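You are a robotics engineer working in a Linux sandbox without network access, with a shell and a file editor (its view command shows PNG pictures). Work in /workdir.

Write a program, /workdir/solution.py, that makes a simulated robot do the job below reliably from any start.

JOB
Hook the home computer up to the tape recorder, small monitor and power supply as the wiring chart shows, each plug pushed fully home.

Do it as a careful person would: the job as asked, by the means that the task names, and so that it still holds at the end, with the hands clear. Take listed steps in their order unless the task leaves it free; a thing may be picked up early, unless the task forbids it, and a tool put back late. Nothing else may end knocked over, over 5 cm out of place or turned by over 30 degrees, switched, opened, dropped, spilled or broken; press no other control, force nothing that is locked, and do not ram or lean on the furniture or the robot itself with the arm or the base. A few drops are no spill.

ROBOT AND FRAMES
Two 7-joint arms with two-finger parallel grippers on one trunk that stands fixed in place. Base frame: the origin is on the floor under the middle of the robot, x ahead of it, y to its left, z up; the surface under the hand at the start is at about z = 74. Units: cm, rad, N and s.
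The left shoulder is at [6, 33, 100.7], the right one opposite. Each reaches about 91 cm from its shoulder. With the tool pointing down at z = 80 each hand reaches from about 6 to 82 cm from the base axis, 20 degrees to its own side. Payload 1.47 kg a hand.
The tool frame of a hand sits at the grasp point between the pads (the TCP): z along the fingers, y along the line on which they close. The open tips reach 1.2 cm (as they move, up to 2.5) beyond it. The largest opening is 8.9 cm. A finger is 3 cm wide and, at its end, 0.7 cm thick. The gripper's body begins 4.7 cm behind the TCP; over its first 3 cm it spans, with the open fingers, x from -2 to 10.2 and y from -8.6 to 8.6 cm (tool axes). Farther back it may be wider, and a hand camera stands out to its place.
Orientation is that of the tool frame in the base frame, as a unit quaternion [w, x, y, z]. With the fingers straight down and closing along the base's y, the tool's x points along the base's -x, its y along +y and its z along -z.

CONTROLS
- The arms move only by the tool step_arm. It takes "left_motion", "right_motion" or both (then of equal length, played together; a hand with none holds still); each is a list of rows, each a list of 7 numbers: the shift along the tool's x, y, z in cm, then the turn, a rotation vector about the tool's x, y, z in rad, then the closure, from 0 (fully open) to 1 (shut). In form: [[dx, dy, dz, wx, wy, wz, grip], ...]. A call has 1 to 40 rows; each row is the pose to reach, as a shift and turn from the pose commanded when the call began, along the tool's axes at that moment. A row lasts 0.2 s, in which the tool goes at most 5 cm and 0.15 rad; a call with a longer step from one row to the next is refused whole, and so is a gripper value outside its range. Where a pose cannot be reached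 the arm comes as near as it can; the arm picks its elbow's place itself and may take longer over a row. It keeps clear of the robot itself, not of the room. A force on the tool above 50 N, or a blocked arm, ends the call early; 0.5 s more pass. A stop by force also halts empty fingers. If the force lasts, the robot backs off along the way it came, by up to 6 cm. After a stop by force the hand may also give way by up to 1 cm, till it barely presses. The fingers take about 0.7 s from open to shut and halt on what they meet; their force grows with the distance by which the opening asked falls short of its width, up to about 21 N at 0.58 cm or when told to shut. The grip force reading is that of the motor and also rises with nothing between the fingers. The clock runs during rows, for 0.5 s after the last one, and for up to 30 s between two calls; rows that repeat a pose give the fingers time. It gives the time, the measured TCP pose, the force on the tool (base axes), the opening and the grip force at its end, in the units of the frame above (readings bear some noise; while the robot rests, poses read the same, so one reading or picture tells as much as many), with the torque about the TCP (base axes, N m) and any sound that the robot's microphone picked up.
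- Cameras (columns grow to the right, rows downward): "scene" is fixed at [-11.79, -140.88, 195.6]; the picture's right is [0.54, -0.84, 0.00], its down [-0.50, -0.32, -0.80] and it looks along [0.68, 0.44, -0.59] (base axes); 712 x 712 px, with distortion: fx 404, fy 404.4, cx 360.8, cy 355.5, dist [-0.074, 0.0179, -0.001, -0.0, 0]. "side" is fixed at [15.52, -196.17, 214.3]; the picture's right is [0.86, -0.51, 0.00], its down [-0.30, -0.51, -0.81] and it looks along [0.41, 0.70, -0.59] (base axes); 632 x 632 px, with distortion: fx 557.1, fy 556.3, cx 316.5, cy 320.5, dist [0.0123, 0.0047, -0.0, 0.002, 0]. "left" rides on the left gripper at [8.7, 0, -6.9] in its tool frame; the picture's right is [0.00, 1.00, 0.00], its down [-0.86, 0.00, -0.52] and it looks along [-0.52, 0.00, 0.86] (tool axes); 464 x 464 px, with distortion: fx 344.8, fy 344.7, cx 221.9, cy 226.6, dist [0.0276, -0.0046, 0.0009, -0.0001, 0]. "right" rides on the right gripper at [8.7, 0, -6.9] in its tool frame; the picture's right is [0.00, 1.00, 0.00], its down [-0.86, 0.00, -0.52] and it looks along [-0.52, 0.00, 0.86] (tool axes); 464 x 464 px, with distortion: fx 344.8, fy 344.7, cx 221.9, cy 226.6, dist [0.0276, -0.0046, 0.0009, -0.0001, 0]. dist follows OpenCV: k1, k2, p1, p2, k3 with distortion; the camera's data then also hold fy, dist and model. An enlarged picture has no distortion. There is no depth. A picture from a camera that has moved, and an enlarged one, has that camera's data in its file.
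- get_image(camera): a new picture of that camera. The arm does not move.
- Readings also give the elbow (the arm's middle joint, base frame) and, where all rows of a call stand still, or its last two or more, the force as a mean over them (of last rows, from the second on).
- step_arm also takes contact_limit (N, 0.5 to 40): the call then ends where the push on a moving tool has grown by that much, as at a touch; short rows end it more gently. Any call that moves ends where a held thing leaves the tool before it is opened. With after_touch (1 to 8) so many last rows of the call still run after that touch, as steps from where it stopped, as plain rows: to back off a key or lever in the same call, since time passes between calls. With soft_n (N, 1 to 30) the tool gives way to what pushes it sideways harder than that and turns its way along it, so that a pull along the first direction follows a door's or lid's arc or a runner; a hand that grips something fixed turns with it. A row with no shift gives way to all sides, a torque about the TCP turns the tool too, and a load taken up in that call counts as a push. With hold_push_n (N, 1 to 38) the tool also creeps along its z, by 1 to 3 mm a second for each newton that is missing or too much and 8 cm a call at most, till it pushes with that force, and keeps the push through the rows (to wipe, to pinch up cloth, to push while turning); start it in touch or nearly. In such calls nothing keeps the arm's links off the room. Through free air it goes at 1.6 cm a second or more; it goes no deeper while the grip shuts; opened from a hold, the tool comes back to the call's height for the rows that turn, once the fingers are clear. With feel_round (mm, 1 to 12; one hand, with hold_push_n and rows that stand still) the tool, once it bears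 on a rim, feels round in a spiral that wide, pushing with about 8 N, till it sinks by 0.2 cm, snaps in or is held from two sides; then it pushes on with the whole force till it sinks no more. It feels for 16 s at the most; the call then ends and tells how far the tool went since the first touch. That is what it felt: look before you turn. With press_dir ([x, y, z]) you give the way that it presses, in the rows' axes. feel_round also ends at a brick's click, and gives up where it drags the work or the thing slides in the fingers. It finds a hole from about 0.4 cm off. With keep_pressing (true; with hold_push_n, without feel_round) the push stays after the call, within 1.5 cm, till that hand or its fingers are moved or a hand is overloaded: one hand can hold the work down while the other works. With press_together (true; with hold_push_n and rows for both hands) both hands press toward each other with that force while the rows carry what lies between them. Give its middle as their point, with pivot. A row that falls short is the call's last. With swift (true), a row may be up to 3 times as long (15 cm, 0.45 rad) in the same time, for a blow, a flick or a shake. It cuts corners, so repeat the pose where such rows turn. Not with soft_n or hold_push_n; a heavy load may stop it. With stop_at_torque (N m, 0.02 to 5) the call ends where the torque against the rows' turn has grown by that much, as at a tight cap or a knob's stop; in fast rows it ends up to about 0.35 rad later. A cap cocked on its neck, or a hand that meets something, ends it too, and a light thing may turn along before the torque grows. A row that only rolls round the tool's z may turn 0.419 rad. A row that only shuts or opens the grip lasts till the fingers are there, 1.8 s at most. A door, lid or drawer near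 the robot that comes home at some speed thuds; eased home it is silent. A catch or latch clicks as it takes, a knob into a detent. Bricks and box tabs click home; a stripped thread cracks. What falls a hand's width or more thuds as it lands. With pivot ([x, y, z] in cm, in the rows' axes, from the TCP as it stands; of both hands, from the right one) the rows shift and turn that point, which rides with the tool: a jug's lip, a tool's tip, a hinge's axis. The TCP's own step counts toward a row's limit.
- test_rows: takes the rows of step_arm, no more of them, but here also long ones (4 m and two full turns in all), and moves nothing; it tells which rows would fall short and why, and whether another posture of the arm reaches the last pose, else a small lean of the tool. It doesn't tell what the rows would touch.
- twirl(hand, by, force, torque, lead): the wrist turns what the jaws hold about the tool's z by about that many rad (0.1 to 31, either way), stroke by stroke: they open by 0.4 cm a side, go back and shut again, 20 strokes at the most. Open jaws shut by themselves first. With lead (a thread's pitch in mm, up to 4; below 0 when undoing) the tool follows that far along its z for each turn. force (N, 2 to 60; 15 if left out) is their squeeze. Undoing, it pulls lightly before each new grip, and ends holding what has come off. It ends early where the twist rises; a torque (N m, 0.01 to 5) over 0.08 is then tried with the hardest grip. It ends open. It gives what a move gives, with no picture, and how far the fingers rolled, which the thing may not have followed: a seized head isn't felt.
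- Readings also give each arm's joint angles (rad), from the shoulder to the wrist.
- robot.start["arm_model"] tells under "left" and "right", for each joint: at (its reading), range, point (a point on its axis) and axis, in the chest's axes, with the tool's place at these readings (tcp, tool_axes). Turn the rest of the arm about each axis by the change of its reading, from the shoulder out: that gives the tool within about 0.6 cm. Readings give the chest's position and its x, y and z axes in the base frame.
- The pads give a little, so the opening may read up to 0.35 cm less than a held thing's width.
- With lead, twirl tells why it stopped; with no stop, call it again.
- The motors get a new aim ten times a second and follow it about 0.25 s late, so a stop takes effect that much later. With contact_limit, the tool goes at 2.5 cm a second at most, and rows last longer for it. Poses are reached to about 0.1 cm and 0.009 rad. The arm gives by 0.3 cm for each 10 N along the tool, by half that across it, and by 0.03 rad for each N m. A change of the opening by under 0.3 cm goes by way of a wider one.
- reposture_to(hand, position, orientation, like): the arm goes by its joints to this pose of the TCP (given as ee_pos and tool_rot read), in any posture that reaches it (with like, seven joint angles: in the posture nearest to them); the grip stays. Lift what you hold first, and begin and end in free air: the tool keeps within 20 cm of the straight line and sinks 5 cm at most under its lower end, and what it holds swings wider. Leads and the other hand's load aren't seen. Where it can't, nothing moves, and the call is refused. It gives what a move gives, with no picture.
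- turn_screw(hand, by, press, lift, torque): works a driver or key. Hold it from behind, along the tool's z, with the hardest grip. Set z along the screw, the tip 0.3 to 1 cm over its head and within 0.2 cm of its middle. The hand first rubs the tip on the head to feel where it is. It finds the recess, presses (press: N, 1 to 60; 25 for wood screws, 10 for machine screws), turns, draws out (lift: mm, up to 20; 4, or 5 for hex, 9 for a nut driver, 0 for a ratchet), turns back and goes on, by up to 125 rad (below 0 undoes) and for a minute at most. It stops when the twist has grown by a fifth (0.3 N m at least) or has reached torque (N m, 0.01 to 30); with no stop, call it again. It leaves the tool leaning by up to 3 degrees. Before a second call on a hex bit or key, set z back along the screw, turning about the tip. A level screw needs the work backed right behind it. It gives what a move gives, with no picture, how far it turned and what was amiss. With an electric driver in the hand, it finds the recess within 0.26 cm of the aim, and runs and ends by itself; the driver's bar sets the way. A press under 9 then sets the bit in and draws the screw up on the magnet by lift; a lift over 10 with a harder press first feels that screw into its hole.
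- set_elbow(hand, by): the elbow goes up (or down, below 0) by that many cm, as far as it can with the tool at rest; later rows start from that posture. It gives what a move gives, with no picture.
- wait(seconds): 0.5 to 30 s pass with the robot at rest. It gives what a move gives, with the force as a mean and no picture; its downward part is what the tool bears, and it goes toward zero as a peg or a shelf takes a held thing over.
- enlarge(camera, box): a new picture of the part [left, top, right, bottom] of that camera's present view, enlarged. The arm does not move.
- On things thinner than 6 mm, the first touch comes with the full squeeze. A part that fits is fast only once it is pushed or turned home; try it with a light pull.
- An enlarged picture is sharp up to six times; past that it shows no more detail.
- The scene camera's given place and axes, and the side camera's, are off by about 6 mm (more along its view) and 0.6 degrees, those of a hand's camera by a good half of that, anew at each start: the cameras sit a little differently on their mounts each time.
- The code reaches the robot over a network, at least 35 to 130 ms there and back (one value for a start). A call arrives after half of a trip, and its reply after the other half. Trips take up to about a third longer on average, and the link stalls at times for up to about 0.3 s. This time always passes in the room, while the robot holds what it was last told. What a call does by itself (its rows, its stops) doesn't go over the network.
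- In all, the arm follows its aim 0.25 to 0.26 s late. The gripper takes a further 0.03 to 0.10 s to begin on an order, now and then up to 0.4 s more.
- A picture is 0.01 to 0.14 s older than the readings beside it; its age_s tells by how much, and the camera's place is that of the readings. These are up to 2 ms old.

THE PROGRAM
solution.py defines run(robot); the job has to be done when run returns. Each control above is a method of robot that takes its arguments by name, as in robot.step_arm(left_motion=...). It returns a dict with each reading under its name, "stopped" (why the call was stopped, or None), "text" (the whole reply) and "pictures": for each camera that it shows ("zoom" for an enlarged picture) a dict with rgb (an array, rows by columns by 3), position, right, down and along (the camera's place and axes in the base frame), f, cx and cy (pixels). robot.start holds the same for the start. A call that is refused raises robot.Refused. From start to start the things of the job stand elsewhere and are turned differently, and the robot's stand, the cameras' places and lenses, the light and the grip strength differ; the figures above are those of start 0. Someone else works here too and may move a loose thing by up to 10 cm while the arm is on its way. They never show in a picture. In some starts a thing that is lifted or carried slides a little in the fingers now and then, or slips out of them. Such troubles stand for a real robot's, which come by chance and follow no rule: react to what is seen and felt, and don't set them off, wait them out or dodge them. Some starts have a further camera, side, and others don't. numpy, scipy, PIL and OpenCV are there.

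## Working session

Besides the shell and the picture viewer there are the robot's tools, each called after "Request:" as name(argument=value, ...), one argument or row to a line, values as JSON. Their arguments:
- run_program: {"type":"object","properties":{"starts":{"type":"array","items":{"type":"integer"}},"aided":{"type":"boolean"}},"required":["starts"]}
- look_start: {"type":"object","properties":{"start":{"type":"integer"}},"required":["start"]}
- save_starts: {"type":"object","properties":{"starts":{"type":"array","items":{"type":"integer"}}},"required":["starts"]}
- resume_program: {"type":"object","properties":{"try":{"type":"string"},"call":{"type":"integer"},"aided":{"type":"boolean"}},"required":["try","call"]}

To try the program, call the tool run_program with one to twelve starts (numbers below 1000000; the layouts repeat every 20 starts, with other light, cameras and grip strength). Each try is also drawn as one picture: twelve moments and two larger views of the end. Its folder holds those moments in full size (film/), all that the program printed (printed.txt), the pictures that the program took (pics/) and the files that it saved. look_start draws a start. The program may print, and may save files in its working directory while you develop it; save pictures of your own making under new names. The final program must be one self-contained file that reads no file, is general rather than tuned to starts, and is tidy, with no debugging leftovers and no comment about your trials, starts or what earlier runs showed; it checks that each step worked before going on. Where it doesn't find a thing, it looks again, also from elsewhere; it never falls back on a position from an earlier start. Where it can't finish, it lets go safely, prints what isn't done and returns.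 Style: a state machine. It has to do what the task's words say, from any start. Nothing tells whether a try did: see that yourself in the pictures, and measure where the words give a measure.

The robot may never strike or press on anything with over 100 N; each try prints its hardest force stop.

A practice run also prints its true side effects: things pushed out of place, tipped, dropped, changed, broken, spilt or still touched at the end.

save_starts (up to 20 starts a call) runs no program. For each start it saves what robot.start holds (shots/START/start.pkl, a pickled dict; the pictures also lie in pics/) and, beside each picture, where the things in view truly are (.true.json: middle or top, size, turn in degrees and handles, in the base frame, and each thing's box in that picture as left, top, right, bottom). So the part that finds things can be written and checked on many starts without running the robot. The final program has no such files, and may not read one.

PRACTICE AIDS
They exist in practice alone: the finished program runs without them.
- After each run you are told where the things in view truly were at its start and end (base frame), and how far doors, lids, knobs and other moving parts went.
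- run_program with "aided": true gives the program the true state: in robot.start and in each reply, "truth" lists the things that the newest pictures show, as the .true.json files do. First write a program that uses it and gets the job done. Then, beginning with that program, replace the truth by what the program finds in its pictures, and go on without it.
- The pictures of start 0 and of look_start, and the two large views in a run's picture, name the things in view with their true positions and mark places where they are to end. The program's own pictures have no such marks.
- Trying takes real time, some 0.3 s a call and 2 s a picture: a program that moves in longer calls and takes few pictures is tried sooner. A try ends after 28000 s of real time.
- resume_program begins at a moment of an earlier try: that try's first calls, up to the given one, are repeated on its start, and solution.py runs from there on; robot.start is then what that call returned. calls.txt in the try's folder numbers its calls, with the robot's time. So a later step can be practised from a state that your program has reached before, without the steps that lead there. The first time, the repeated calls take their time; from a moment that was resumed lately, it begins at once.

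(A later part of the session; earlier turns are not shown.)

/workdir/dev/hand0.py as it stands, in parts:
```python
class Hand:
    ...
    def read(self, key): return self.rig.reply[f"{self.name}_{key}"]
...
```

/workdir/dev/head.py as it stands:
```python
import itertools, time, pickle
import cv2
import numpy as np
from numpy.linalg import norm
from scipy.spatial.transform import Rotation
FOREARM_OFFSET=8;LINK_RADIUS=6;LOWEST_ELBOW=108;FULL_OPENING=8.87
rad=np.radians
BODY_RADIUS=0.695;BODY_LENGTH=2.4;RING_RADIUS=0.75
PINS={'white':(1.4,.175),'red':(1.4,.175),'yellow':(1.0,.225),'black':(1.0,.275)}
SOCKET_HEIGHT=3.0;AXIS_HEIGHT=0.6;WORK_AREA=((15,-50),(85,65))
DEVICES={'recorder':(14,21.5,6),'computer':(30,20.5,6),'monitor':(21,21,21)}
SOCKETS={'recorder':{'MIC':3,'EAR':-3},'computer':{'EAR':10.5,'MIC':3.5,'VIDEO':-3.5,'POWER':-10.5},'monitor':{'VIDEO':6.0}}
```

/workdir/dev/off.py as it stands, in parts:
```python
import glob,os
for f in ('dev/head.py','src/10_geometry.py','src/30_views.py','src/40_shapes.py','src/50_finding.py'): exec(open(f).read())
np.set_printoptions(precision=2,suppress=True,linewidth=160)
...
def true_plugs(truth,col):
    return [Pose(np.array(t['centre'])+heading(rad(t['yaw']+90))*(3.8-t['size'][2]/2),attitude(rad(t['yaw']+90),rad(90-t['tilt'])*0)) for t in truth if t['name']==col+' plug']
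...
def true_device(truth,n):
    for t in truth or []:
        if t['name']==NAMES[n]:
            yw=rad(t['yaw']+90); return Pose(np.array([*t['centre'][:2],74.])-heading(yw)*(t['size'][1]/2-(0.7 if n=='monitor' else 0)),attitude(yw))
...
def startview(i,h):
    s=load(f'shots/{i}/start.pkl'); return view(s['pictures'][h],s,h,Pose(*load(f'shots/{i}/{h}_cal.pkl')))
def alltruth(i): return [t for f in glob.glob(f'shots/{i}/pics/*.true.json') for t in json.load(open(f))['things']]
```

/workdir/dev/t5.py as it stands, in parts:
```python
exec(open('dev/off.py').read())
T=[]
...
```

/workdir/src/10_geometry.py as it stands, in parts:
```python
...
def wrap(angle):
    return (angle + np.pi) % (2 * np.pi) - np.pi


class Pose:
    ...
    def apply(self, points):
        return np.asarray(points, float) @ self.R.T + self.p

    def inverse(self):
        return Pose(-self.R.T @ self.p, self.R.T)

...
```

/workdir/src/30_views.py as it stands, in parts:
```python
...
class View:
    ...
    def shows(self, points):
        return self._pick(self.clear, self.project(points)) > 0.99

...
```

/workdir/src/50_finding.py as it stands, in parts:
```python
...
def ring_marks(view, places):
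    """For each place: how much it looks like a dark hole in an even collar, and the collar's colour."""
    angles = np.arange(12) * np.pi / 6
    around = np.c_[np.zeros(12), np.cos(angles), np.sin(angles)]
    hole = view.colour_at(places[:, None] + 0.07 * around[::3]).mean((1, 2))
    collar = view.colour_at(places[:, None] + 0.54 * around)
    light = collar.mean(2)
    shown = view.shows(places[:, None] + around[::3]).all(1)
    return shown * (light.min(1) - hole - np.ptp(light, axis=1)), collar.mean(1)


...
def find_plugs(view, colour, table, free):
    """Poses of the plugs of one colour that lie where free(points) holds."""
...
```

View /workdir/view/a.png

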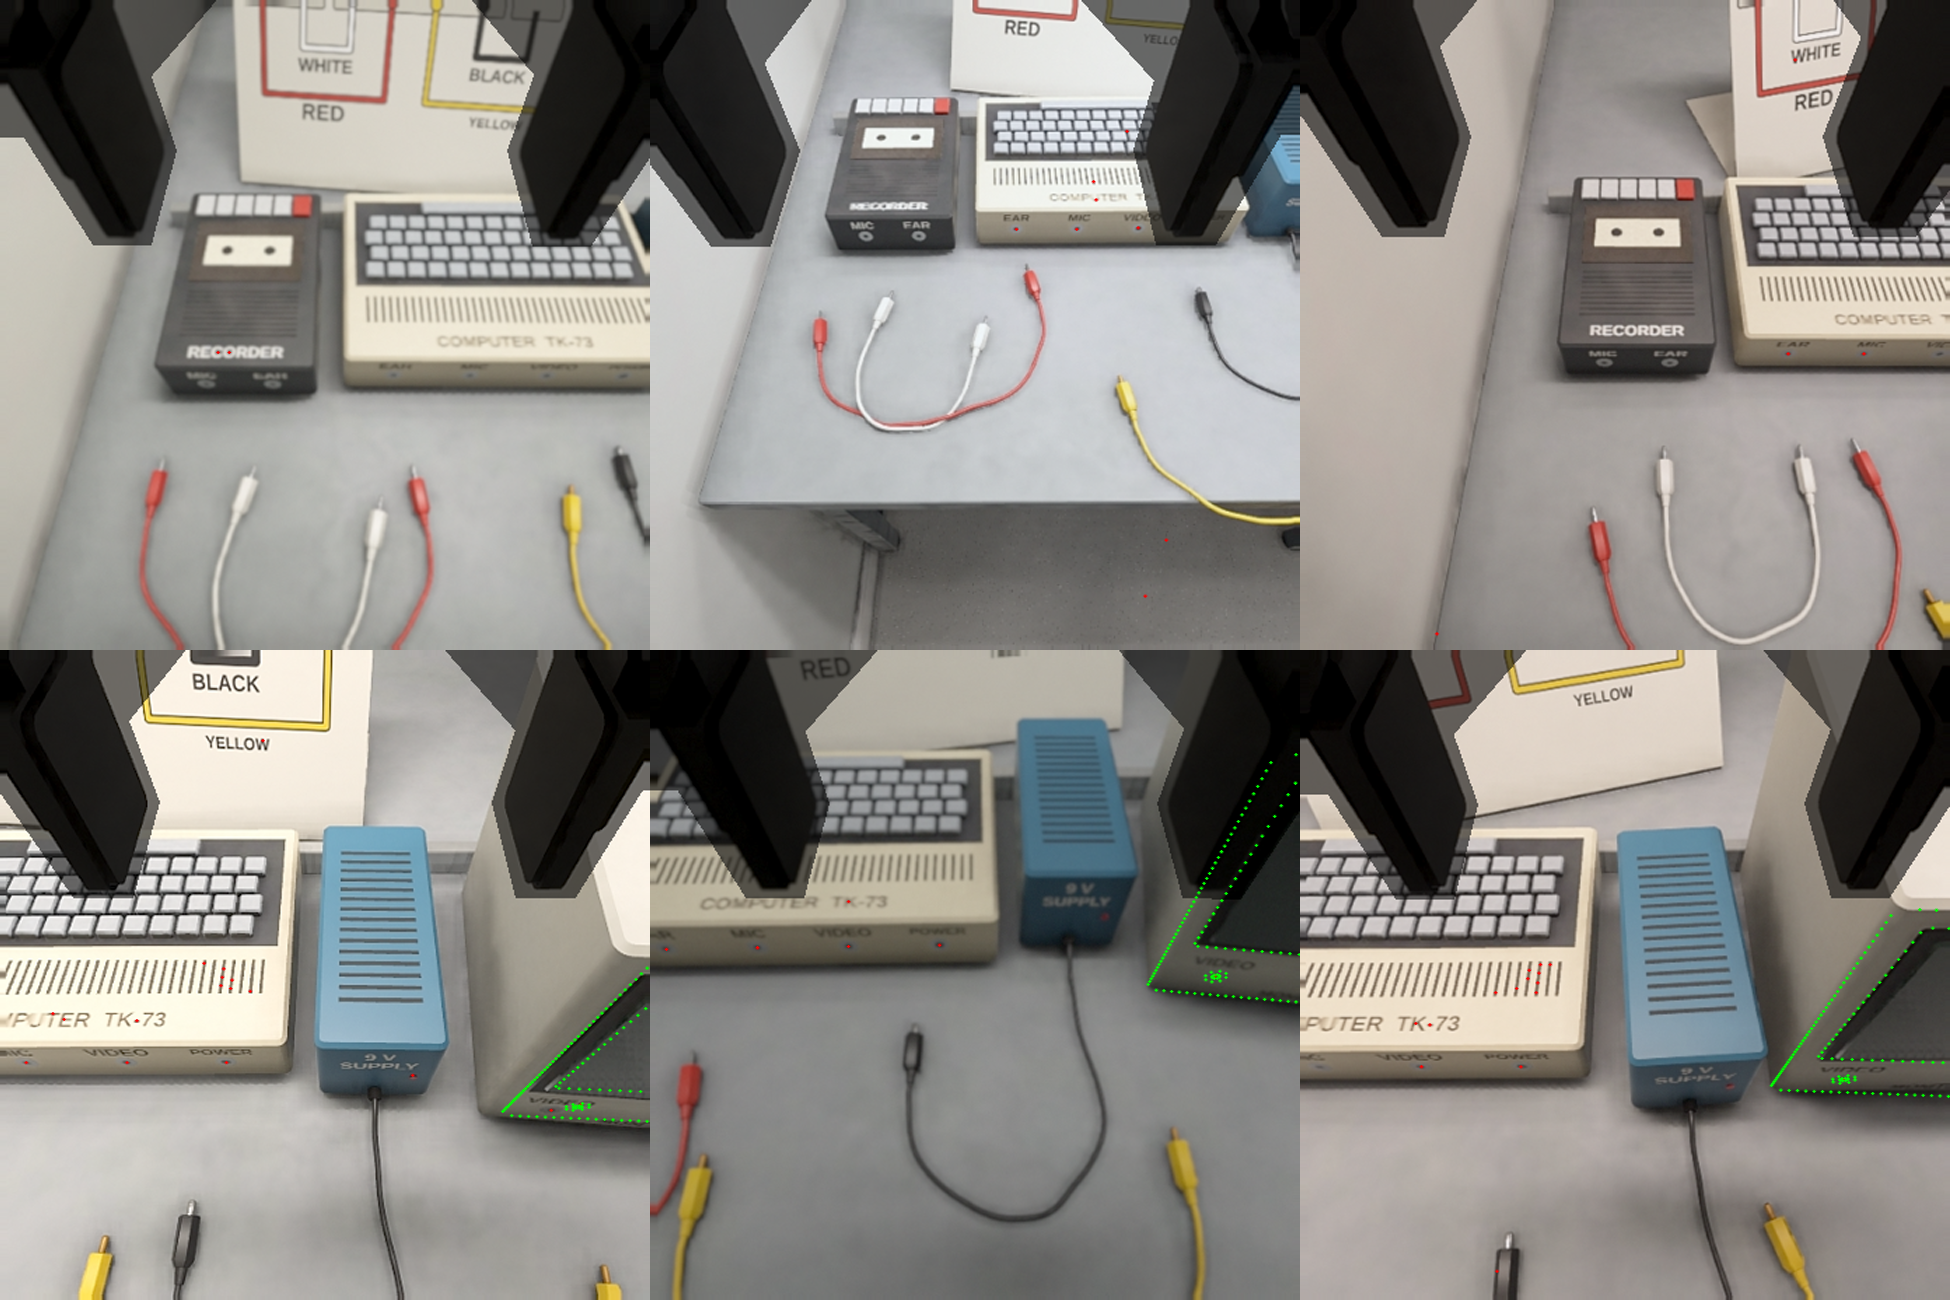

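```bash
cd /workdir && python3 - <<'E'
s=open('src/50_finding.py').read()
s=s.replace("0.54 * around","0.5 * around").replace("(light.min(1) - hole - np.ptp(light, axis=1))","(light.mean(1) - 2.5 * light.std(1) - hole)")
open('src/50_finding.py','w').write(s)
E
cat > dev/t6.py <<'E'
exec(open('dev/off.py').read())
import sys
good=[];bad=[];miss=[]; t0=time.time()
for i in range(20):
    TR=alltruth(i); D=true_device(TR,'supply'); fx=(D.p[0] if D else 69)-2.5
    for h in ('left','right'):
        v=startview(i,h)
        for col in PINS:
            F=find_plugs(v,col,74,lambda P:(P[...,0]<fx)&(P[...,1]<(D.p[1] if D else -11.5)+60.5)); G=true_plugs(TR,col)
            for P,m,s,fl in F:
                g=min(G,key=lambda g:norm(g.p-P.p)) if G else None
                if g and norm(g.p-P.p)<1 and abs(wrap(g.yaw-P.yaw))<.3: good.append([list(PINS).index(col),m,s,fl,*g.inverse().apply(P.p)[:2],np.degrees(wrap(P.yaw-g.yaw))])
                else: print('bad',i,h,col,P.p,round(np.degrees(P.yaw)),'m %.2f s %.2f'%(m,s),fl,'near %.1f'%norm(g.p-P.p) if g else '')
            done=[]
            for g in G:
                if v.shows(g.apply([[1.5,0,0],[-4,0,0]])).all() and g.p[0]<fx and not any(norm(g.p-f[0].p)<1 for f in F) and not any(norm(g.p-d)<1 for d in done): print('miss',i,h,col,g.p); done.append(g.p)
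good=np.array(good); print(time.time()-t0)
for k,c in enumerate(PINS):
    g=good[good[:,0]==k]; print(c,len(g),'match',np.percentile(g[:,1],[0,10,50]),'score',np.percentile(g[:,2],[0,10,50]),'flips',g[:,3].sum(),'err',g[:,4:].mean(0),g[:,4:].std(0),np.abs(g[:,4:]).max(0))
E
python3 dev/t6.py
```

```text
bad 0 left white [30.67 32.01 74.6 ] 177 m 0.22 s 0.75 False near 29.6
bad 0 left white [32.38 31.71 74.6 ] -177 m 0.18 s 0.56 True near 27.9
bad 0 left red [62.04 36.43 74.6 ] -18 m 0.31 s 0.63 True near 1.4
bad 0 left red [52.2  15.92 74.6 ] 175 m 0.29 s 0.63 False near 4.0
bad 0 left yellow [56.58  6.8  74.6 ] 168 m 0.38 s 1.18 True near 2.8
bad 0 left yellow [57.24  6.58 74.6 ] -16 m 0.23 s 0.67 True near 2.1
bad 0 left yellow [42.15 -4.11 74.6 ] -95 m 0.20 s 0.53 False near 20.3
bad 0 left yellow [54.14  7.39 74.6 ] -4 m 0.20 s 0.53 True near 5.3
miss 0 left yellow [59.37  6.71 74.6 ]
bad 0 left black [68.26 40.58 74.6 ] 86 m 0.34 s 1.08 False near 40.5
bad 0 left black [68.22 28.39 74.6 ] -89 m 0.29 s 1.07 False near 28.4
bad 0 left black [39.71 -2.67 74.6 ] -5 m 0.27 s 0.93 True near 23.3
bad 0 right white [40.14 -3.84 74.6 ] -93 m 0.11 s 0.59 True near 31.5
bad 0 right white [40.64 -8.05 74.6 ] -83 m 0.18 s 0.53 False near 34.7
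bad 0 right white [40.59  0.85 74.6 ] 84 m 0.11 s 0.50 False near 27.7
bad 0 right white [40.22 -7.42 74.6 ] 91 m 0.20 s 0.47 True near 34.4
bad 0 right red [57.1  16.21 74.6 ] 15 m 0.23 s 0.31 True near 1.0
bad 0 right yellow [58.    6.68 74.6 ] -15 m 0.36 s 0.72 True near 1.4
bad 0 right yellow [ 51.64 -23.3   74.6 ] -7 m 0.25 s 0.67 True near 1.1
bad 0 right black [ 67.62 -18.3   74.6 ] 69 m 0.28 s 1.03 False near 19.4
bad 0 right black [39.27  7.22 74.6 ] -90 m 0.31 s 0.86 True near 24.5
bad 0 right black [ 39.84 -30.4   74.6 ] -11 m 0.10 s 0.83 False near 38.5
bad 1 left white [47.17 34.04 74.6 ] -20 m 0.17 s 0.56 True near 1.9
bad 1 left white [44.93 22.59 74.6 ] -13 m 0.20 s 0.52 True near 1.3
bad 1 left red [44.49 13.51 74.6 ] 15 m 0.30 s 0.64 True near 2.2
bad 1 left red [33.46 34.44 74.6 ] 29 m 0.17 s 0.60 True near 5.8
bad 1 left yellow [45.81  7.17 74.6 ] -16 m 0.31 s 0.68 True near 1.2
bad 1 left yellow [42.58  8.01 74.6 ] 0 m 0.24 s 0.62 True near 4.5
bad 1 left yellow [40.82  7.79 74.6 ] 4 m 0.29 s 0.58 True near 6.2
bad 1 left black [46.15 14.77 74.6 ] 23 m 0.34 s 0.53 False near 15.8
bad 1 left black [46.09  7.93 74.6 ] 3 m 0.29 s 0.49 False near 9.5
bad 1 left black [44.29 14.1  74.6 ] 23 m 0.29 s 0.48 True near 15.8
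bad 1 left black [43.78  8.38 74.6 ] 0 m 0.23 s 0.36 True near 11.1
bad 1 right red [45.16 14.02 74.6 ] 25 m 0.28 s 0.66 True near 1.4
bad 1 right red [35.83 13.15 74.6 ] 163 m 0.25 s 0.59 False near 10.8
bad 1 right red [41.83 12.98 74.6 ] 14 m 0.22 s 0.58 True near 4.9
bad 1 right yellow [44.61  7.34 74.6 ] -10 m 0.24 s 0.70 True near 2.4
bad 1 right yellow [ 41.06 -23.33  74.6 ] -15 m 0.25 s 0.66 True near 1.2
bad 1 right black [ 56.56 -19.03  74.6 ] 85 m 0.30 s 1.00 False near 19.6
bad 1 right black [ 55.8  -32.67  74.6 ] 89 m 0.29 s 0.87 True near 32.7
bad 1 right black [ 56.28 -23.42  74.6 ] -97 m 0.35 s 0.85 True near 23.8
bad 2 left white [33.99 34.64 74.6 ] -2 m 0.18 s 0.58 True near 6.7
bad 2 left white [38.21 33.4  74.6 ] -21 m 0.17 s 0.56 True near 2.4
bad 2 left red [37.08 41.21 74.6 ] 179 m 0.23 s 0.67 False near 4.1
bad 2 left red [37.81 18.92 74.6 ] 12 m 0.22 s 0.57 True near 2.9
bad 2 left yellow [37.06  6.07 74.6 ] -17 m 0.22 s 0.64 True near 2.2
bad 2 left yellow [31.4   7.49 74.6 ] 172 m 0.18 s 0.55 False near 8.1
bad 2 left yellow [29.86  6.91 74.6 ] -178 m 0.16 s 0.48 False near 9.5
bad 2 left black [48.11 38.34 74.6 ] -100 m 0.24 s 1.08 True near 38.2
bad 2 left black [48.25 28.69 74.6 ] -93 m 0.28 s 1.06 False near 28.7
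bad 2 left black [48.17 33.25 74.6 ] 88 m 0.26 s 0.85 True near 33.2
bad 2 right white [ 46.59 -29.41  74.6 ] -93 m 0.22 s 1.06 False near 52.3
bad 2 right white [ 46.49 -27.32  74.6 ] -94 m 0.23 s 0.73 True near 50.2
bad 2 right white [ 46.34 -22.42  74.6 ] 96 m 0.23 s 0.56 False near 45.3
bad 2 right white [ 46.68 -31.45  74.6 ] -93 m 0.22 s 0.46 False near 54.3
bad 2 right red [37.83 18.25 74.6 ] -168 m 0.32 s 1.14 True near 2.9
bad 2 right red [35.76 18.37 74.6 ] 179 m 0.33 s 0.79 False near 5.0
miss 2 right red [40.69 18.87 74.6 ]
bad 2 right yellow [ 31.75 -24.61  74.6 ] -19 m 0.31 s 0.73 True near 1.2
bad 2 right yellow [37.02  5.78 74.6 ] -16 m 0.21 s 0.70 True near 2.3
bad 2 right black [ 44.3  -21.53  74.6 ] -93 m 0.23 s 1.03 True near 22.1
bad 2 right black [ 44.24 -31.43  74.6 ] -95 m 0.29 s 0.99 False near 32.0
bad 2 right black [ 48.3  -32.86  74.6 ] -82 m 0.24 s 0.93 False near 33.8
bad 3 left white [58.63 32.17 74.6 ] 12 m 0.21 s 0.52 True near 1.4
bad 3 left white [61.26 20.34 74.6 ] 5 m 0.32 s 0.51 True near 1.3
bad 3 left red [44.9 34.2 74.6] -163 m 0.26 s 0.69 False near 4.4
bad 3 left red [50.14 35.97 74.6 ] 20 m 0.18 s 0.31 False near 1.1
bad 3 left black [67.73 27.66 74.6 ] -82 m 0.33 s 0.81 False near 27.6
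bad 3 left black [68.25 11.34 74.6 ] -96 m 0.32 s 0.76 False near 12.1
bad 3 left black [67.43 41.12 74.6 ] 85 m 0.28 s 0.70 False near 40.9
bad 3 left black [44.4  47.33 74.6 ] -153 m 0.13 s 0.66 False near 50.3
bad 3 right white [60.11 20.38 74.6 ] -158 m 0.35 s 0.73 False near 2.4
bad 3 right white [40.04 -3.24 74.6 ] -94 m 0.12 s 0.56 True near 32.9
bad 3 right white [40.16 -1.16 74.6 ] -91 m 0.12 s 0.47 True near 31.3
bad 3 right white [40.61 -5.35 74.6 ] -84 m 0.11 s 0.45 False near 34.1
miss 3 right white [62.47 20.85 74.6 ]
bad 3 right red [54.45 13.01 74.6 ] 19 m 0.35 s 0.68 True near 1.0
bad 3 right red [44.25 12.61 74.6 ] -32 m 0.30 s 0.64 True near 11.2
bad 3 right red [49.67 11.75 74.6 ] 0 m 0.25 s 0.59 True near 5.9
bad 3 right yellow [53.41  7.43 74.6 ] 6 m 0.25 s 0.66 True near 1.5
bad 3 right yellow [ 58.53 -22.88  74.6 ] 15 m 0.24 s 0.66 True near 1.7
bad 3 right black [68.07 -4.73 74.6 ] -95 m 0.30 s 1.08 False near 7.4
bad 3 right black [ 68.08 -19.27  74.6 ] 91 m 0.29 s 1.05 False near 20.5
bad 3 right black [ 67.42 -37.12  74.6 ] -96 m 0.29 s 0.93 False near 37.9
bad 4 left white [46.28 24.43 74.6 ] -4 m 0.27 s 0.54 True near 1.3
bad 4 left white [40.66 25.47 74.6 ] 174 m 0.21 s 0.49 False near 7.0
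bad 4 left white [46.19 24.4  74.6 ] 177 m 0.17 s 0.40 True near 1.4
bad 4 left red [52.99 44.34 74.6 ] 174 m 0.25 s 0.66 False near 4.1
bad 4 left red [53.54 21.31 74.6 ] 5 m 0.29 s 0.64 True near 1.6
bad 4 left black [58.3  31.58 74.6 ] 97 m 0.28 s 0.91 True near 31.6
bad 4 left black [58.43 41.33 74.6 ] 87 m 0.24 s 0.89 False near 41.2
bad 4 left black [57.8  30.91 74.6 ] -91 m 0.27 s 0.76 False near 30.8
bad 4 left black [57.68 39.17 74.6 ] 96 m 0.24 s 0.73 False near 39.0
bad 4 right white [ 42.08 -12.76  74.6 ] 168 m 0.09 s 0.38 False near 25.7
bad 4 right yellow [50.96 13.61 74.6 ] 155 m 0.25 s 0.88 False near 4.7
bad 4 right yellow [44.49  9.42 74.6 ] -140 m 0.19 s 0.57 True near 11.3
bad 4 right black [57.87 -3.5  74.6 ] -88 m 0.26 s 1.09 False near 6.5
bad 4 right black [ 58.18 -18.97  74.6 ] 87 m 0.30 s 1.03 False near 20.2
bad 4 right black [58.23 15.59 74.6 ] 87 m 0.34 s 1.01 False near 16.0
bad 5 left white [54.74 23.52 74.6 ] 166 m 0.32 s 1.15 True near 2.5
bad 5 left white [62.65  0.61 74.6 ] 169 m 0.02 s 0.93 True near 23.1
bad 5 left white [42.73  7.37 74.6 ] -14 m 0.12 s 0.80 True near 21.3
miss 5 left white [57.17 23.05 74.6 ]
bad 5 left red [47.31 18.35 74.6 ] 161 m 0.25 s 0.66 False near 4.0
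bad 5 left red [57.49 39.56 74.6 ] -22 m 0.28 s 0.65 True near 1.4
bad 5 left yellow [49.67  8.82 74.6 ] 5 m 0.34 s 0.68 True near 1.1
bad 5 left yellow [43.05  6.61 74.6 ] -150 m 0.30 s 0.65 False near 8.0
bad 5 left yellow [48.89  8.64 74.6 ] -160 m 0.26 s 0.33 True near 1.9
bad 5 left black [57.15  2.09 74.6 ] 170 m 0.39 s 0.63 False near 2.8
bad 5 left black [49.33  9.71 74.6 ] 22 m 0.30 s 0.57 False near 13.4
bad 5 left black [38.8  35.23 74.6 ] 100 m 0.20 s 0.52 False near 39.8
bad 5 right white [40.16  6.59 74.6 ] 90 m 0.16 s 0.65 True near 23.7
bad 5 right white [40.17  8.66 74.6 ] 90 m 0.13 s 0.51 False near 22.3
bad 5 right white [ 40.06 -13.57  74.6 ] -91 m 0.18 s 0.50 True near 40.4
bad 5 right white [ 40.08 -15.4   74.6 ] -90 m 0.13 s 0.50 False near 42.1
bad 5 right red [50.96 17.48 74.6 ] 9 m 0.21 s 0.78 True near 0.5
bad 5 right yellow [39.  -1.3 74.6] -102 m 0.20 s 0.70 True near 15.7
bad 5 right yellow [46.58  8.29 74.6 ] -170 m 0.21 s 0.70 False near 4.2
bad 5 right black [39.58 12.88 74.6 ] 6 m 0.28 s 0.93 False near 23.3
bad 5 right black [57.32  0.87 74.6 ] -9 m 0.25 s 0.69 True near 2.6
bad 5 right black [39.18 10.04 74.6 ] 90 m 0.18 s 0.67 True near 22.4
bad 6 left white [56.97 34.96 74.6 ] -4 m 0.20 s 0.60 True near 1.4
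bad 6 left white [57.26 23.17 74.6 ] -5 m 0.23 s 0.52 True near 1.1
bad 6 left red [50.7  11.58 74.6 ] 5 m 0.31 s 0.63 True near 1.3
bad 6 left yellow [59.65  7.58 74.6 ] -12 m 0.34 s 0.73 True near 1.2
bad 6 left yellow [51.22  7.04 74.6 ] -158 m 0.24 s 0.58 True near 9.7
bad 6 left yellow [48.82  4.97 74.6 ] -139 m 0.26 s 0.57 False near 12.3
bad 6 left black [67.94 10.6  74.6 ] -88 m 0.36 s 1.10 False near 11.3
bad 6 left black [68.37 41.71 74.6 ] 86 m 0.28 s 1.05 False near 41.6
bad 6 left black [68.38  1.11 74.6 ] -89 m 0.35 s 1.04 True near 5.6
bad 6 left black [67.95 29.39 74.6 ] -88 m 0.24 s 1.03 False near 29.3
bad 6 right white [40.43 12.21 74.6 ] 81 m 0.18 s 0.43 False near 21.1
bad 6 right red [49.3 11.2 74.6] -171 m 0.38 s 1.17 True near 2.7
bad 6 right red [47.57 11.06 74.6 ] -170 m 0.26 s 0.63 False near 4.4
bad 6 right red [40.04 14.29 74.6 ] 143 m 0.24 s 0.61 False near 12.3
bad 6 right red [45.81 11.07 74.6 ] -21 m 0.25 s 0.59 False near 6.2
miss 6 right red [52.   11.36 74.6 ]
bad 6 right yellow [59.57  7.59 74.6 ] -8 m 0.31 s 0.66 True near 1.3
bad 6 right yellow [ 56.09 -23.15  74.6 ] -8 m 0.22 s 0.62 True near 1.8
bad 6 right black [ 68.11 -20.87  74.6 ] -99 m 0.28 s 1.04 True near 22.0
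bad 6 right black [39.6  13.11 74.6 ] 8 m 0.29 s 1.02 False near 26.4
bad 6 right black [67.46 23.9  74.6 ] 87 m 0.40 s 1.00 False near 23.9
bad 7 left white [41.4  12.44 74.6 ] 8 m 0.22 s 0.61 True near 1.6
bad 7 left white [40.01 24.31 74.6 ] 6 m 0.19 s 0.59 True near 1.7
bad 7 left red [40.33 39.44 74.6 ] -7 m 0.19 s 0.59 True near 2.7
bad 7 left red [39.59 16.54 74.6 ] 2 m 0.23 s 0.59 True near 1.9
bad 7 left yellow [29.07  8.28 74.6 ] -166 m 0.22 s 0.73 False near 4.3
bad 7 left black [31.64 -0.53 74.6 ] -165 m 0.28 s 0.70 False near 8.5
bad 7 left black [38.82  0.13 74.6 ] -7 m 0.35 s 0.66 True near 1.3
bad 7 left black [31.9  -0.13 74.6 ] 16 m 0.24 s 0.34 True near 8.2
bad 7 right white [44.71 14.31 74.6 ] 111 m 0.02 s 0.69 False near 2.5
bad 7 right white [40.35 12.46 74.6 ] 13 m 0.31 s 0.65 True near 2.6
bad 7 right white [35.8  11.71 74.6 ] -175 m 0.32 s 0.49 False near 7.2
bad 7 right yellow [ 34.67 -22.83  74.6 ] -164 m 0.21 s 0.65 False near 1.8
bad 7 right black [35.96  0.32 74.6 ] 170 m 0.22 s 0.83 False near 4.1
bad 7 right black [ 45.81 -31.01  74.6 ] -105 m 0.23 s 0.61 False near 31.6
bad 7 right black [ 35.52 -13.31  74.6 ] -169 m 0.16 s 0.59 False near 14.2
bad 8 left white [45.07 21.66 74.6 ] -98 m 0.02 s 0.37 False near 2.3
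bad 8 left black [40.24 22.82 74.6 ] -171 m 0.30 s 0.44 False near 21.8
bad 8 left black [45.88 48.74 74.6 ] -9 m 0.11 s 0.41 False near 48.0
bad 8 right white [45.01 14.83 74.6 ] -98 m 0.01 s 0.81 True near 8.3
bad 8 right white [45.07 14.88 74.6 ] 97 m 0.02 s 0.50 True near 8.3
bad 8 right white [45.02  9.79 74.6 ] 96 m 0.02 s 0.43 True near 13.3
bad 8 right white [44.99 12.94 74.6 ] 98 m 0.01 s 0.39 True near 10.2
bad 8 right black [ 45.64 -22.51  74.6 ] -105 m 0.07 s 0.38 False near 24.0
bad 8 right black [ 43.46 -10.3   74.6 ] 159 m 0.18 s 0.30 True near 11.6
bad 9 left white [31.56 29.91 74.6 ] 179 m 0.17 s 0.67 False near 28.4
bad 9 left white [39.94 32.57 74.6 ] 93 m 0.22 s 0.55 True near 19.9
bad 9 left red [56.46 13.92 74.6 ] -160 m 0.37 s 1.12 True near 2.8
bad 9 left red [57.3  14.91 74.6 ] 29 m 0.27 s 0.64 True near 1.8
bad 9 left red [46.69 35.35 74.6 ] -158 m 0.23 s 0.61 False near 4.2
miss 9 left red [59.12 14.93 74.6 ]
bad 9 left yellow [56.01  5.04 74.6 ] -4 m 0.31 s 0.68 True near 1.2
bad 9 left yellow [44.25 -0.64 74.6 ] -130 m 0.24 s 0.52 False near 14.3
bad 9 left yellow [51.96  5.1  74.6 ] 14 m 0.23 s 0.48 True near 5.2
bad 9 left black [37.14  0.38 74.6 ] -159 m 0.21 s 0.86 False near 22.8
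bad 9 left black [37.26 43.36 74.6 ] 159 m 0.13 s 0.82 True near 48.9
bad 9 left black [58.9  -0.26 74.6 ] -6 m 0.39 s 0.75 True near 1.0
bad 9 right white [63.01 18.32 74.6 ] -167 m 0.01 s 0.40 True near 4.0
bad 9 right white [ 40.72 -10.6   74.6 ] -84 m 0.10 s 0.35 False near 36.9
bad 9 right white [40.73 -5.23 74.6 ] 83 m 0.11 s 0.34 False near 32.5
bad 9 right white [40.74 -3.09 74.6 ] 83 m 0.11 s 0.33 False near 30.8
bad 9 right red [54.74 12.68 74.6 ] 16 m 0.21 s 0.54 True near 4.9
bad 9 right red [50.39 12.84 74.6 ] -13 m 0.26 s 0.52 True near 9.0
bad 9 right yellow [ 58.09 -25.6   74.6 ] 7 m 0.26 s 0.69 True near 1.0
bad 9 right yellow [55.83  4.58 74.6 ] -9 m 0.27 s 0.67 True near 1.6
bad 9 right black [39.93  9.73 74.6 ] 4 m 0.15 s 0.93 False near 22.2
bad 9 right black [ 65.63 -26.66  74.6 ] -88 m 0.24 s 0.85 True near 27.3
bad 9 right black [36.92  8.73 74.6 ] 31 m 0.10 s 0.83 True near 24.6
bad 10 left white [29.82 33.02 74.6 ] -176 m 0.19 s 0.83 False near 29.4
bad 10 left white [40.13  9.28 74.6 ] 92 m 0.20 s 0.63 True near 23.1
bad 10 left red [62.18 18.37 74.6 ] -169 m 0.43 s 1.07 True near 2.8
bad 10 left red [63.61 18.48 74.6 ] 7 m 0.29 s 0.60 True near 1.4
bad 10 left red [56.67 41.17 74.6 ] 10 m 0.22 s 0.60 True near 2.0
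miss 10 left red [64.87 19.05 74.6 ]
bad 10 left yellow [38.49  0.41 74.6 ] 94 m 0.29 s 0.94 True near 16.1
bad 10 left yellow [38.6   1.38 74.6 ] -109 m 0.34 s 0.83 True near 15.4
bad 10 left yellow [39.04  2.27 74.6 ] 78 m 0.31 s 0.75 True near 14.5
bad 10 left black [39.15 -3.04 74.6 ] -85 m 0.39 s 0.98 False near 23.0
bad 10 left black [38.46 -2.47 74.6 ] -22 m 0.25 s 0.77 True near 23.6
bad 10 left black [60.38 -0.09 74.6 ] -6 m 0.35 s 0.69 True near 1.6
bad 10 right white [29.63 15.14 74.6 ] -175 m 0.16 s 0.87 False near 29.6
bad 10 right white [35.28 15.21 74.6 ] -3 m 0.19 s 0.70 False near 24.3
bad 10 right white [38.72  0.95 74.6 ] -109 m 0.31 s 0.58 True near 30.1
bad 10 right red [62.39 18.24 74.6 ] -167 m 0.39 s 1.16 True near 2.6
bad 10 right red [63.48 18.63 74.6 ] 18 m 0.27 s 0.65 True near 1.5
bad 10 right red [48.39 26.2  74.6 ] 105 m 0.37 s 0.63 False near 18.0
bad 10 right red [49.08 23.66 74.6 ] 114 m 0.30 s 0.55 True near 16.5
bad 10 right yellow [38.69  1.44 74.6 ] -110 m 0.27 s 0.83 True near 15.3
bad 10 right yellow [38.89 -0.62 74.6 ] 99 m 0.28 s 0.78 True near 16.4
bad 10 right black [ 66.1  -37.06  74.6 ] -89 m 0.31 s 1.04 False near 37.6
bad 10 right black [39.22 22.76 74.6 ] 95 m 0.34 s 0.99 False near 31.9
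bad 10 right black [ 39.3  -31.12  74.6 ] -93 m 0.27 s 0.97 False near 38.7
bad 11 left white [40.54  6.18 74.6 ] 102 m 0.20 s 0.78 True near 27.3
bad 11 left white [28.2  34.27 74.6 ] 179 m 0.20 s 0.73 False near 30.0
bad 11 left red [57.2  18.48 74.6 ] -157 m 0.40 s 1.15 True near 2.5
bad 11 left red [47.47 40.18 74.6 ] -160 m 0.25 s 0.66 False near 4.1
bad 11 left red [58.5  18.92 74.6 ] 15 m 0.34 s 0.65 True near 1.1
miss 11 left red [59.43 19.51 74.6 ]
bad 11 left yellow [53.72 10.27 74.6 ] -5 m 0.26 s 0.69 True near 2.4
bad 11 left yellow [41.92  3.79 74.6 ] 64 m 0.23 s 0.57 True near 15.6
bad 11 left black [60.46  0.48 74.6 ] 179 m 0.51 s 1.18 True near 2.3
bad 11 left black [39.9   2.62 74.6 ] 0 m 0.14 s 0.89 False near 23.0
bad 11 left black [39.32 47.96 74.6 ] 94 m 0.22 s 0.72 False near 52.9
bad 11 right white [29.2  15.96 74.6 ] -175 m 0.17 s 0.80 False near 32.6
bad 11 right white [59.39 24.68 74.6 ] 21 m 0.28 s 0.59 True near 1.3
bad 11 right white [53.74 23.32 74.6 ] 10 m 0.17 s 0.54 True near 7.1
bad 11 right red [56.8  18.73 74.6 ] -160 m 0.41 s 1.17 True near 2.7
bad 11 right red [58.33 19.4  74.6 ] 23 m 0.31 s 0.67 True near 1.1
bad 11 right red [41.57 24.35 74.6 ] 119 m 0.24 s 0.58 False near 18.5
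bad 11 right red [54.67 17.56 74.6 ] 15 m 0.19 s 0.54 True near 5.1
miss 11 right red [59.43 19.51 74.6 ]
bad 11 right yellow [54.83 10.25 74.6 ] -5 m 0.29 s 0.72 True near 1.3
bad 11 right yellow [ 54.08 -20.45  74.6 ] 3 m 0.27 s 0.69 True near 1.3
bad 11 right black [ 39.24 -29.77  74.6 ] -94 m 0.34 s 1.02 False near 38.4
bad 11 right black [ 64.95 -17.55  74.6 ] 81 m 0.28 s 0.98 False near 18.2
bad 11 right black [39.   23.59 74.6 ] 95 m 0.31 s 0.97 False near 33.2
bad 12 left white [39.23 23.96 74.6 ] 105 m 0.05 s 0.72 True near 5.3
bad 12 left white [45.97 19.89 74.6 ] -13 m 0.17 s 0.68 False near 2.9
bad 12 left white [38.36 32.19 74.6 ] -179 m 0.26 s 0.60 False near 4.1
bad 12 left red [39.89 40.73 74.6 ] 154 m 0.28 s 0.68 False near 4.3
bad 12 left red [44.78 38.32 74.6 ] -26 m 0.20 s 0.42 False near 1.2
bad 12 left red [37.51 41.74 74.6 ] 157 m 0.20 s 0.41 False near 6.8
bad 12 left black [48.26 37.85 74.6 ] -87 m 0.15 s 0.94 True near 37.7
bad 12 left black [48.46 28.24 74.6 ] -83 m 0.22 s 0.82 False near 28.3
bad 12 left black [48.11 36.06 74.6 ] -88 m 0.19 s 0.79 True near 36.0
bad 12 left black [48.13 33.03 74.6 ] 94 m 0.21 s 0.76 True near 33.0
bad 12 right white [ 46.32 -33.53  74.6 ] -97 m 0.26 s 1.09 False near 54.0
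bad 12 right white [ 46.37 -26.52  74.6 ] -94 m 0.24 s 0.81 True near 47.0
bad 12 right white [ 46.35 -25.13  74.6 ] -95 m 0.28 s 0.75 True near 45.6
bad 12 right red [29.37 18.76 74.6 ] 158 m 0.31 s 0.37 False near 4.1
bad 12 right yellow [40.72  6.96 74.6 ] 172 m 0.27 s 0.67 False near 4.0
bad 12 right yellow [ 36.09 -23.84  74.6 ] 169 m 0.24 s 0.64 False near 4.0
bad 12 right black [ 44.27 -21.16  74.6 ] -94 m 0.29 s 0.96 True near 21.7
bad 12 right black [ 44.5  -34.65  74.6 ] -89 m 0.30 s 0.90 False near 35.2
bad 12 right black [ 47.68 -35.99  74.6 ] -90 m 0.20 s 0.87 False near 36.8
bad 13 left white [46.96 39.42 74.6 ] 168 m 0.21 s 0.56 False near 4.2
bad 13 left white [44.54 28.54 74.6 ] -19 m 0.22 s 0.52 True near 1.3
bad 13 left red [48.23 21.48 74.6 ] 21 m 0.31 s 0.68 True near 1.9
bad 13 left red [45.61 44.67 74.6 ] 10 m 0.24 s 0.66 True near 1.7
bad 13 left yellow [37.45 17.91 74.6 ] 14 m 0.27 s 0.69 True near 5.8
bad 13 left yellow [41.83 18.13 74.6 ] -6 m 0.35 s 0.66 True near 1.4
bad 13 left yellow [38.78 18.58 74.6 ] 7 m 0.26 s 0.47 True near 4.4
bad 13 left black [58.42 33.47 74.6 ] -80 m 0.34 s 1.09 False near 28.5
bad 13 left black [58.31 46.22 74.6 ] 84 m 0.33 s 1.09 False near 41.1
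bad 13 left black [58.34 25.9  74.6 ] -87 m 0.29 s 0.95 True near 21.1
bad 13 left black [58.03 37.62 74.6 ] 91 m 0.29 s 0.85 True near 32.5
bad 13 right white [43.17 -8.94 74.6 ] -171 m 0.07 s 0.31 True near 37.2
bad 13 right red [48.7  21.08 74.6 ] 20 m 0.26 s 0.66 True near 1.5
bad 13 right red [42.13 19.13 74.6 ] -170 m 0.23 s 0.61 False near 8.3
bad 13 right red [40.44 19.81 74.6 ] -179 m 0.21 s 0.56 False near 9.9
bad 13 right yellow [41.3  18.01 74.6 ] 1 m 0.23 s 0.68 True near 2.0
bad 13 right yellow [ 42.79 -12.37  74.6 ] 6 m 0.20 s 0.64 True near 2.2
bad 13 right black [ 56.53 -15.57  74.6 ] -106 m 0.27 s 1.04 True near 21.4
bad 13 right black [58.16 26.68 74.6 ] 94 m 0.34 s 0.97 False near 21.8
bad 13 right black [ 55.5 -23.9  74.6] -97 m 0.31 s 0.92 False near 29.5
bad 14 left white [37.86 31.61 74.6 ] -161 m 0.21 s 0.58 False near 4.1
bad 14 left white [45.22 22.19 74.6 ] 24 m 0.22 s 0.53 True near 1.3
bad 14 left red [46.56 16.19 74.6 ] 4 m 0.28 s 0.65 True near 1.4
bad 14 left red [47.18 39.07 74.6 ] -6 m 0.22 s 0.64 True near 1.7
bad 14 left yellow [30.56  1.56 74.6 ] -153 m 0.24 s 0.70 False near 6.9
bad 14 left yellow [32.86  3.   74.6 ] -155 m 0.32 s 0.64 False near 4.3
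bad 14 left yellow [35.39  3.67 74.6 ] -172 m 0.21 s 0.48 True near 1.7
bad 14 left black [52.81 40.39 74.6 ] 90 m 0.28 s 1.04 False near 40.2
bad 14 left black [52.32 24.13 74.6 ] 94 m 0.26 s 1.00 False near 24.1
bad 14 left black [52.65 30.88 74.6 ] 84 m 0.33 s 0.97 True near 30.8
bad 14 right white [ 48.39 -21.47  74.6 ] 98 m 0.05 s 0.48 False near 44.3
bad 14 right white [37.24  7.05 74.6 ] 26 m 0.01 s 0.44 True near 18.2
bad 14 right white [49.16 10.74 74.6 ] 0 m 0.01 s 0.31 False near 12.4
bad 14 right yellow [ 45.4 -25.9  74.6] 20 m 0.22 s 0.66 True near 2.4
bad 14 right yellow [ 42.35 -26.81  74.6 ] 5 m 0.20 s 0.60 True near 5.6
bad 14 right black [52.25 12.66 74.6 ] 87 m 0.31 s 1.04 False near 12.9
bad 14 right black [ 52.73 -18.99  74.6 ] 84 m 0.25 s 1.01 False near 20.1
bad 14 right black [52.42 -5.81 74.6 ] -84 m 0.20 s 0.95 False near 7.8
bad 15 left white [53.08  7.97 74.6 ] -39 m 0.16 s 0.70 False near 27.5
bad 15 left white [47.15 10.26 74.6 ] 175 m 0.20 s 0.64 False near 25.7
bad 15 left red [42.88 50.22 74.6 ] 180 m 0.23 s 0.64 False near 3.9
bad 15 left red [44.81 26.85 74.6 ] 2 m 0.26 s 0.63 True near 1.4
bad 15 left yellow [53.72 15.78 74.6 ] -9 m 0.26 s 0.68 True near 1.7
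bad 15 left yellow [53.5  15.99 74.6 ] 171 m 0.23 s 0.56 True near 1.9
bad 15 left yellow [50.75 16.11 74.6 ] -3 m 0.21 s 0.46 True near 4.7
bad 15 left black [57.04 47.69 74.6 ] -94 m 0.27 s 0.58 True near 42.2
bad 15 left black [29.19 15.52 74.6 ] -101 m 0.11 s 0.54 False near 29.8
bad 15 left black [47.59 10.52 74.6 ] 179 m 0.23 s 0.49 True near 10.9
bad 15 right yellow [ 48.8  -14.35  74.6 ] 168 m 0.32 s 1.13 True near 2.6
bad 15 right yellow [53.96 15.71 74.6 ] -8 m 0.28 s 0.73 True near 1.4
bad 15 right yellow [ 50.34 -14.49  74.6 ] -7 m 0.19 s 0.58 True near 1.1
miss 15 right yellow [ 51.37 -14.89  74.6 ]
bad 15 right black [29.21 15.74 74.6 ] -97 m 0.15 s 1.10 True near 29.9
bad 15 right black [ 56.7 -26.2  74.6] -100 m 0.23 s 0.99 False near 31.7
bad 15 right black [ 56.85 -17.88  74.6 ] -92 m 0.22 s 0.80 True near 23.4
bad 16 left white [38.65 36.79 74.6 ] -3 m 0.20 s 0.51 True near 1.5
bad 16 left white [36.29 25.15 74.6 ] 172 m 0.26 s 0.51 False near 4.0
bad 16 left red [38.64 19.42 74.6 ] 11 m 0.30 s 0.66 True near 2.3
bad 16 left red [30.79 41.9  74.6 ] -171 m 0.24 s 0.62 False near 4.3
bad 16 left yellow [29.37 16.9  74.6 ] 3 m 0.29 s 0.91 True near 0.2
bad 16 left yellow [30.75 17.01 74.6 ] -4 m 0.18 s 0.31 False near 1.3
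bad 16 left black [40.35 20.57 74.6 ] 21 m 0.35 s 0.57 False near 16.2
bad 16 left black [26.23 16.89 74.6 ] -169 m 0.37 s 0.50 False near 17.5
bad 16 left black [38.68 20.1  74.6 ] 21 m 0.28 s 0.48 True near 15.6
bad 16 left black [30.74 18.13 74.6 ] 16 m 0.21 s 0.38 False near 15.7
bad 16 right white [44.76 17.01 74.6 ] -37 m 0.01 s 0.85 False near 9.3
bad 16 right white [35.8  14.72 74.6 ] -144 m 0.01 s 0.75 False near 11.3
bad 16 right white [44.66 -2.18 74.6 ] -71 m 0.01 s 0.65 False near 27.6
bad 16 right white [44.12 -4.08 74.6 ] -94 m 0.02 s 0.49 False near 29.5
bad 16 right yellow [ 35.92 -13.81  74.6 ] -161 m 0.22 s 0.76 False near 4.6
bad 16 right black [41.27 -7.78 74.6 ] -174 m 0.17 s 0.57 True near 12.6
bad 16 right black [38.64 -8.21 74.6 ] 7 m 0.17 s 0.56 True near 12.7
bad 16 right black [41.75 -7.76 74.6 ] 8 m 0.19 s 0.54 True near 12.7
bad 17 left white [42.9  26.38 74.6 ] -6 m 0.18 s 0.54 True near 1.4
bad 17 left white [44.38 38.36 74.6 ] 2 m 0.19 s 0.53 True near 1.4
bad 17 left red [33.17 16.66 74.6 ] -168 m 0.23 s 0.68 False near 4.7
bad 17 left red [30.88 39.78 74.6 ] -169 m 0.26 s 0.51 False near 4.6
bad 17 left yellow [41.51 11.14 74.6 ] -10 m 0.29 s 0.64 True near 1.3
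bad 17 left yellow [34.47 11.77 74.6 ] 178 m 0.18 s 0.58 False near 8.3
bad 17 left yellow [33.08 10.64 74.6 ] -162 m 0.18 s 0.54 False near 9.7
bad 17 left black [46.91  5.62 74.6 ] -12 m 0.14 s 0.36 False near 2.1
bad 17 left black [38.54 11.91 74.6 ] -179 m 0.22 s 0.32 True near 8.6
bad 17 right white [40.97 16.83 74.6 ] 83 m 0.01 s 0.86 False near 10.0
bad 17 right white [50.33 18.01 74.6 ] -33 m 0.01 s 0.85 False near 10.2
bad 17 right white [40.76  7.84 74.6 ] -94 m 0.13 s 0.59 True near 18.8
bad 17 right white [ 46.88 -12.56  74.6 ] 86 m 0.03 s 0.54 False near 38.9
bad 17 right yellow [ 39.44 -18.34  74.6 ] 154 m 0.22 s 0.47 True near 2.1
bad 17 right yellow [41.3  11.54 74.6 ] 164 m 0.14 s 0.31 True near 1.5
bad 17 right black [ 49.69 -24.48  74.6 ] -100 m 0.25 s 0.95 False near 31.0
bad 17 right black [ 50.17 -18.68  74.6 ] -100 m 0.29 s 0.91 True near 25.4
bad 17 right black [43.28  5.81 74.6 ] -5 m 0.21 s 0.83 True near 1.7
bad 18 left white [38.77 33.85 74.6 ] 18 m 0.16 s 0.53 True near 6.4
bad 18 left white [34.81 24.7  74.6 ] 143 m 0.17 s 0.52 True near 12.3
bad 18 left red [44.1  39.36 74.6 ] -2 m 0.23 s 0.64 True near 1.3
bad 18 left red [47.7  16.72 74.6 ] 9 m 0.27 s 0.61 True near 1.3
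bad 18 left yellow [34.66 12.04 74.6 ] 11 m 0.24 s 0.62 True near 1.5
bad 18 left yellow [30.67 11.06 74.6 ] 23 m 0.18 s 0.61 True near 5.6
bad 18 left yellow [34.54 11.97 74.6 ] -160 m 0.21 s 0.42 True near 1.6
bad 18 left black [53.19 40.87 74.6 ] 89 m 0.33 s 0.88 False near 40.7
bad 18 left black [53.08 32.09 74.6 ] 93 m 0.34 s 0.84 True near 32.0
bad 18 left black [53.12 33.56 74.6 ] 91 m 0.35 s 0.73 True near 33.5
bad 18 right white [ 52.12 -29.34  74.6 ] -97 m 0.25 s 0.68 False near 53.2
bad 18 right white [45.81 23.64 74.6 ] 20 m 0.28 s 0.54 True near 1.3
bad 18 right white [40.94 22.73 74.6 ] 6 m 0.25 s 0.49 True near 6.2
bad 18 right red [47.54 16.63 74.6 ] 12 m 0.29 s 0.63 True near 1.5
bad 18 right red [39.89 16.75 74.6 ] 169 m 0.24 s 0.60 True near 9.1
bad 18 right red [37.89 17.11 74.6 ] -31 m 0.22 s 0.57 True near 11.1
bad 18 right yellow [33.97 11.71 74.6 ] 16 m 0.21 s 0.66 True near 2.3
bad 18 right yellow [31.63 10.83 74.6 ] 26 m 0.18 s 0.65 True near 4.8
bad 18 right black [ 49.51 -21.74  74.6 ] -95 m 0.28 s 1.05 True near 22.3
bad 18 right black [ 49.21 -32.5   74.6 ] -94 m 0.36 s 1.00 False near 33.0
bad 18 right black [ 52.35 -33.62  74.6 ] -92 m 0.28 s 0.98 False near 34.4
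bad 19 left white [48.17 35.96 74.6 ] -13 m 0.20 s 0.54 True near 1.3
bad 19 left white [45.3  24.21 74.6 ] -18 m 0.16 s 0.49 True near 1.3
bad 19 left red [39.55 39.32 74.6 ] -19 m 0.23 s 0.63 True near 2.3
bad 19 left red [36.1  40.35 74.6 ] -1 m 0.20 s 0.61 True near 5.9
bad 19 left yellow [41.85 16.49 74.6 ] 164 m 0.24 s 0.63 False near 5.0
bad 19 left yellow [31.96 12.24 74.6 ] -145 m 0.19 s 0.55 False near 14.7
bad 19 left yellow [39.06 16.05 74.6 ] 22 m 0.17 s 0.53 False near 7.6
bad 19 left black [32.01 18.39 74.6 ] 155 m 0.22 s 0.36 False near 21.1
bad 19 left black [33.87 48.42 74.6 ] 36 m 0.02 s 0.35 True near 48.2
bad 19 left black [45.39 15.65 74.6 ] -10 m 0.24 s 0.31 False near 14.2
bad 19 right red [30.96 17.94 74.6 ] 154 m 0.33 s 0.83 False near 4.7
bad 19 right yellow [45.02 14.67 74.6 ] -17 m 0.30 s 0.71 True near 1.5
bad 19 right yellow [ 37.32 -15.16  74.6 ] -13 m 0.18 s 0.63 True near 2.0
bad 19 right black [ 49.53 -36.22  74.6 ] -101 m 0.23 s 0.69 False near 38.0
bad 19 right black [39.42  1.64 74.6 ] 171 m 0.21 s 0.61 False near 5.2
bad 19 right black [32.83 -2.26 74.6 ] 69 m 0.13 s 0.45 True near 12.3
293.21563172340393
white 40 match [0.27 0.3  0.35] score [0.88 0.95 1.1 ] flips 0.0 err [-0.02 -0.06 -0.22] [0.14 0.13 0.99] [0.3  0.33 2.08]
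red 42 match [0.27 0.35 0.39] score [0.64 1.01 1.15] flips 2.0 err [-0.2  -0.01  0.07] [0.21 0.14 2.51] [0.96 0.35 6.96]
yellow 50 match [0.21 0.31 0.36] score [0.32 1.04 1.16] flips 2.0 err [-0.1  -0.    0.66] [0.24 0.12 2.07] [0.96 0.23 4.94]
black 31 match [0.37 0.39 0.48] score [0.51 0.83 0.99] flips 3.0 err [-0.2  -0.04 -0.61] [0.18 0.16 2.51] [0.88 0.46 8.45]
```

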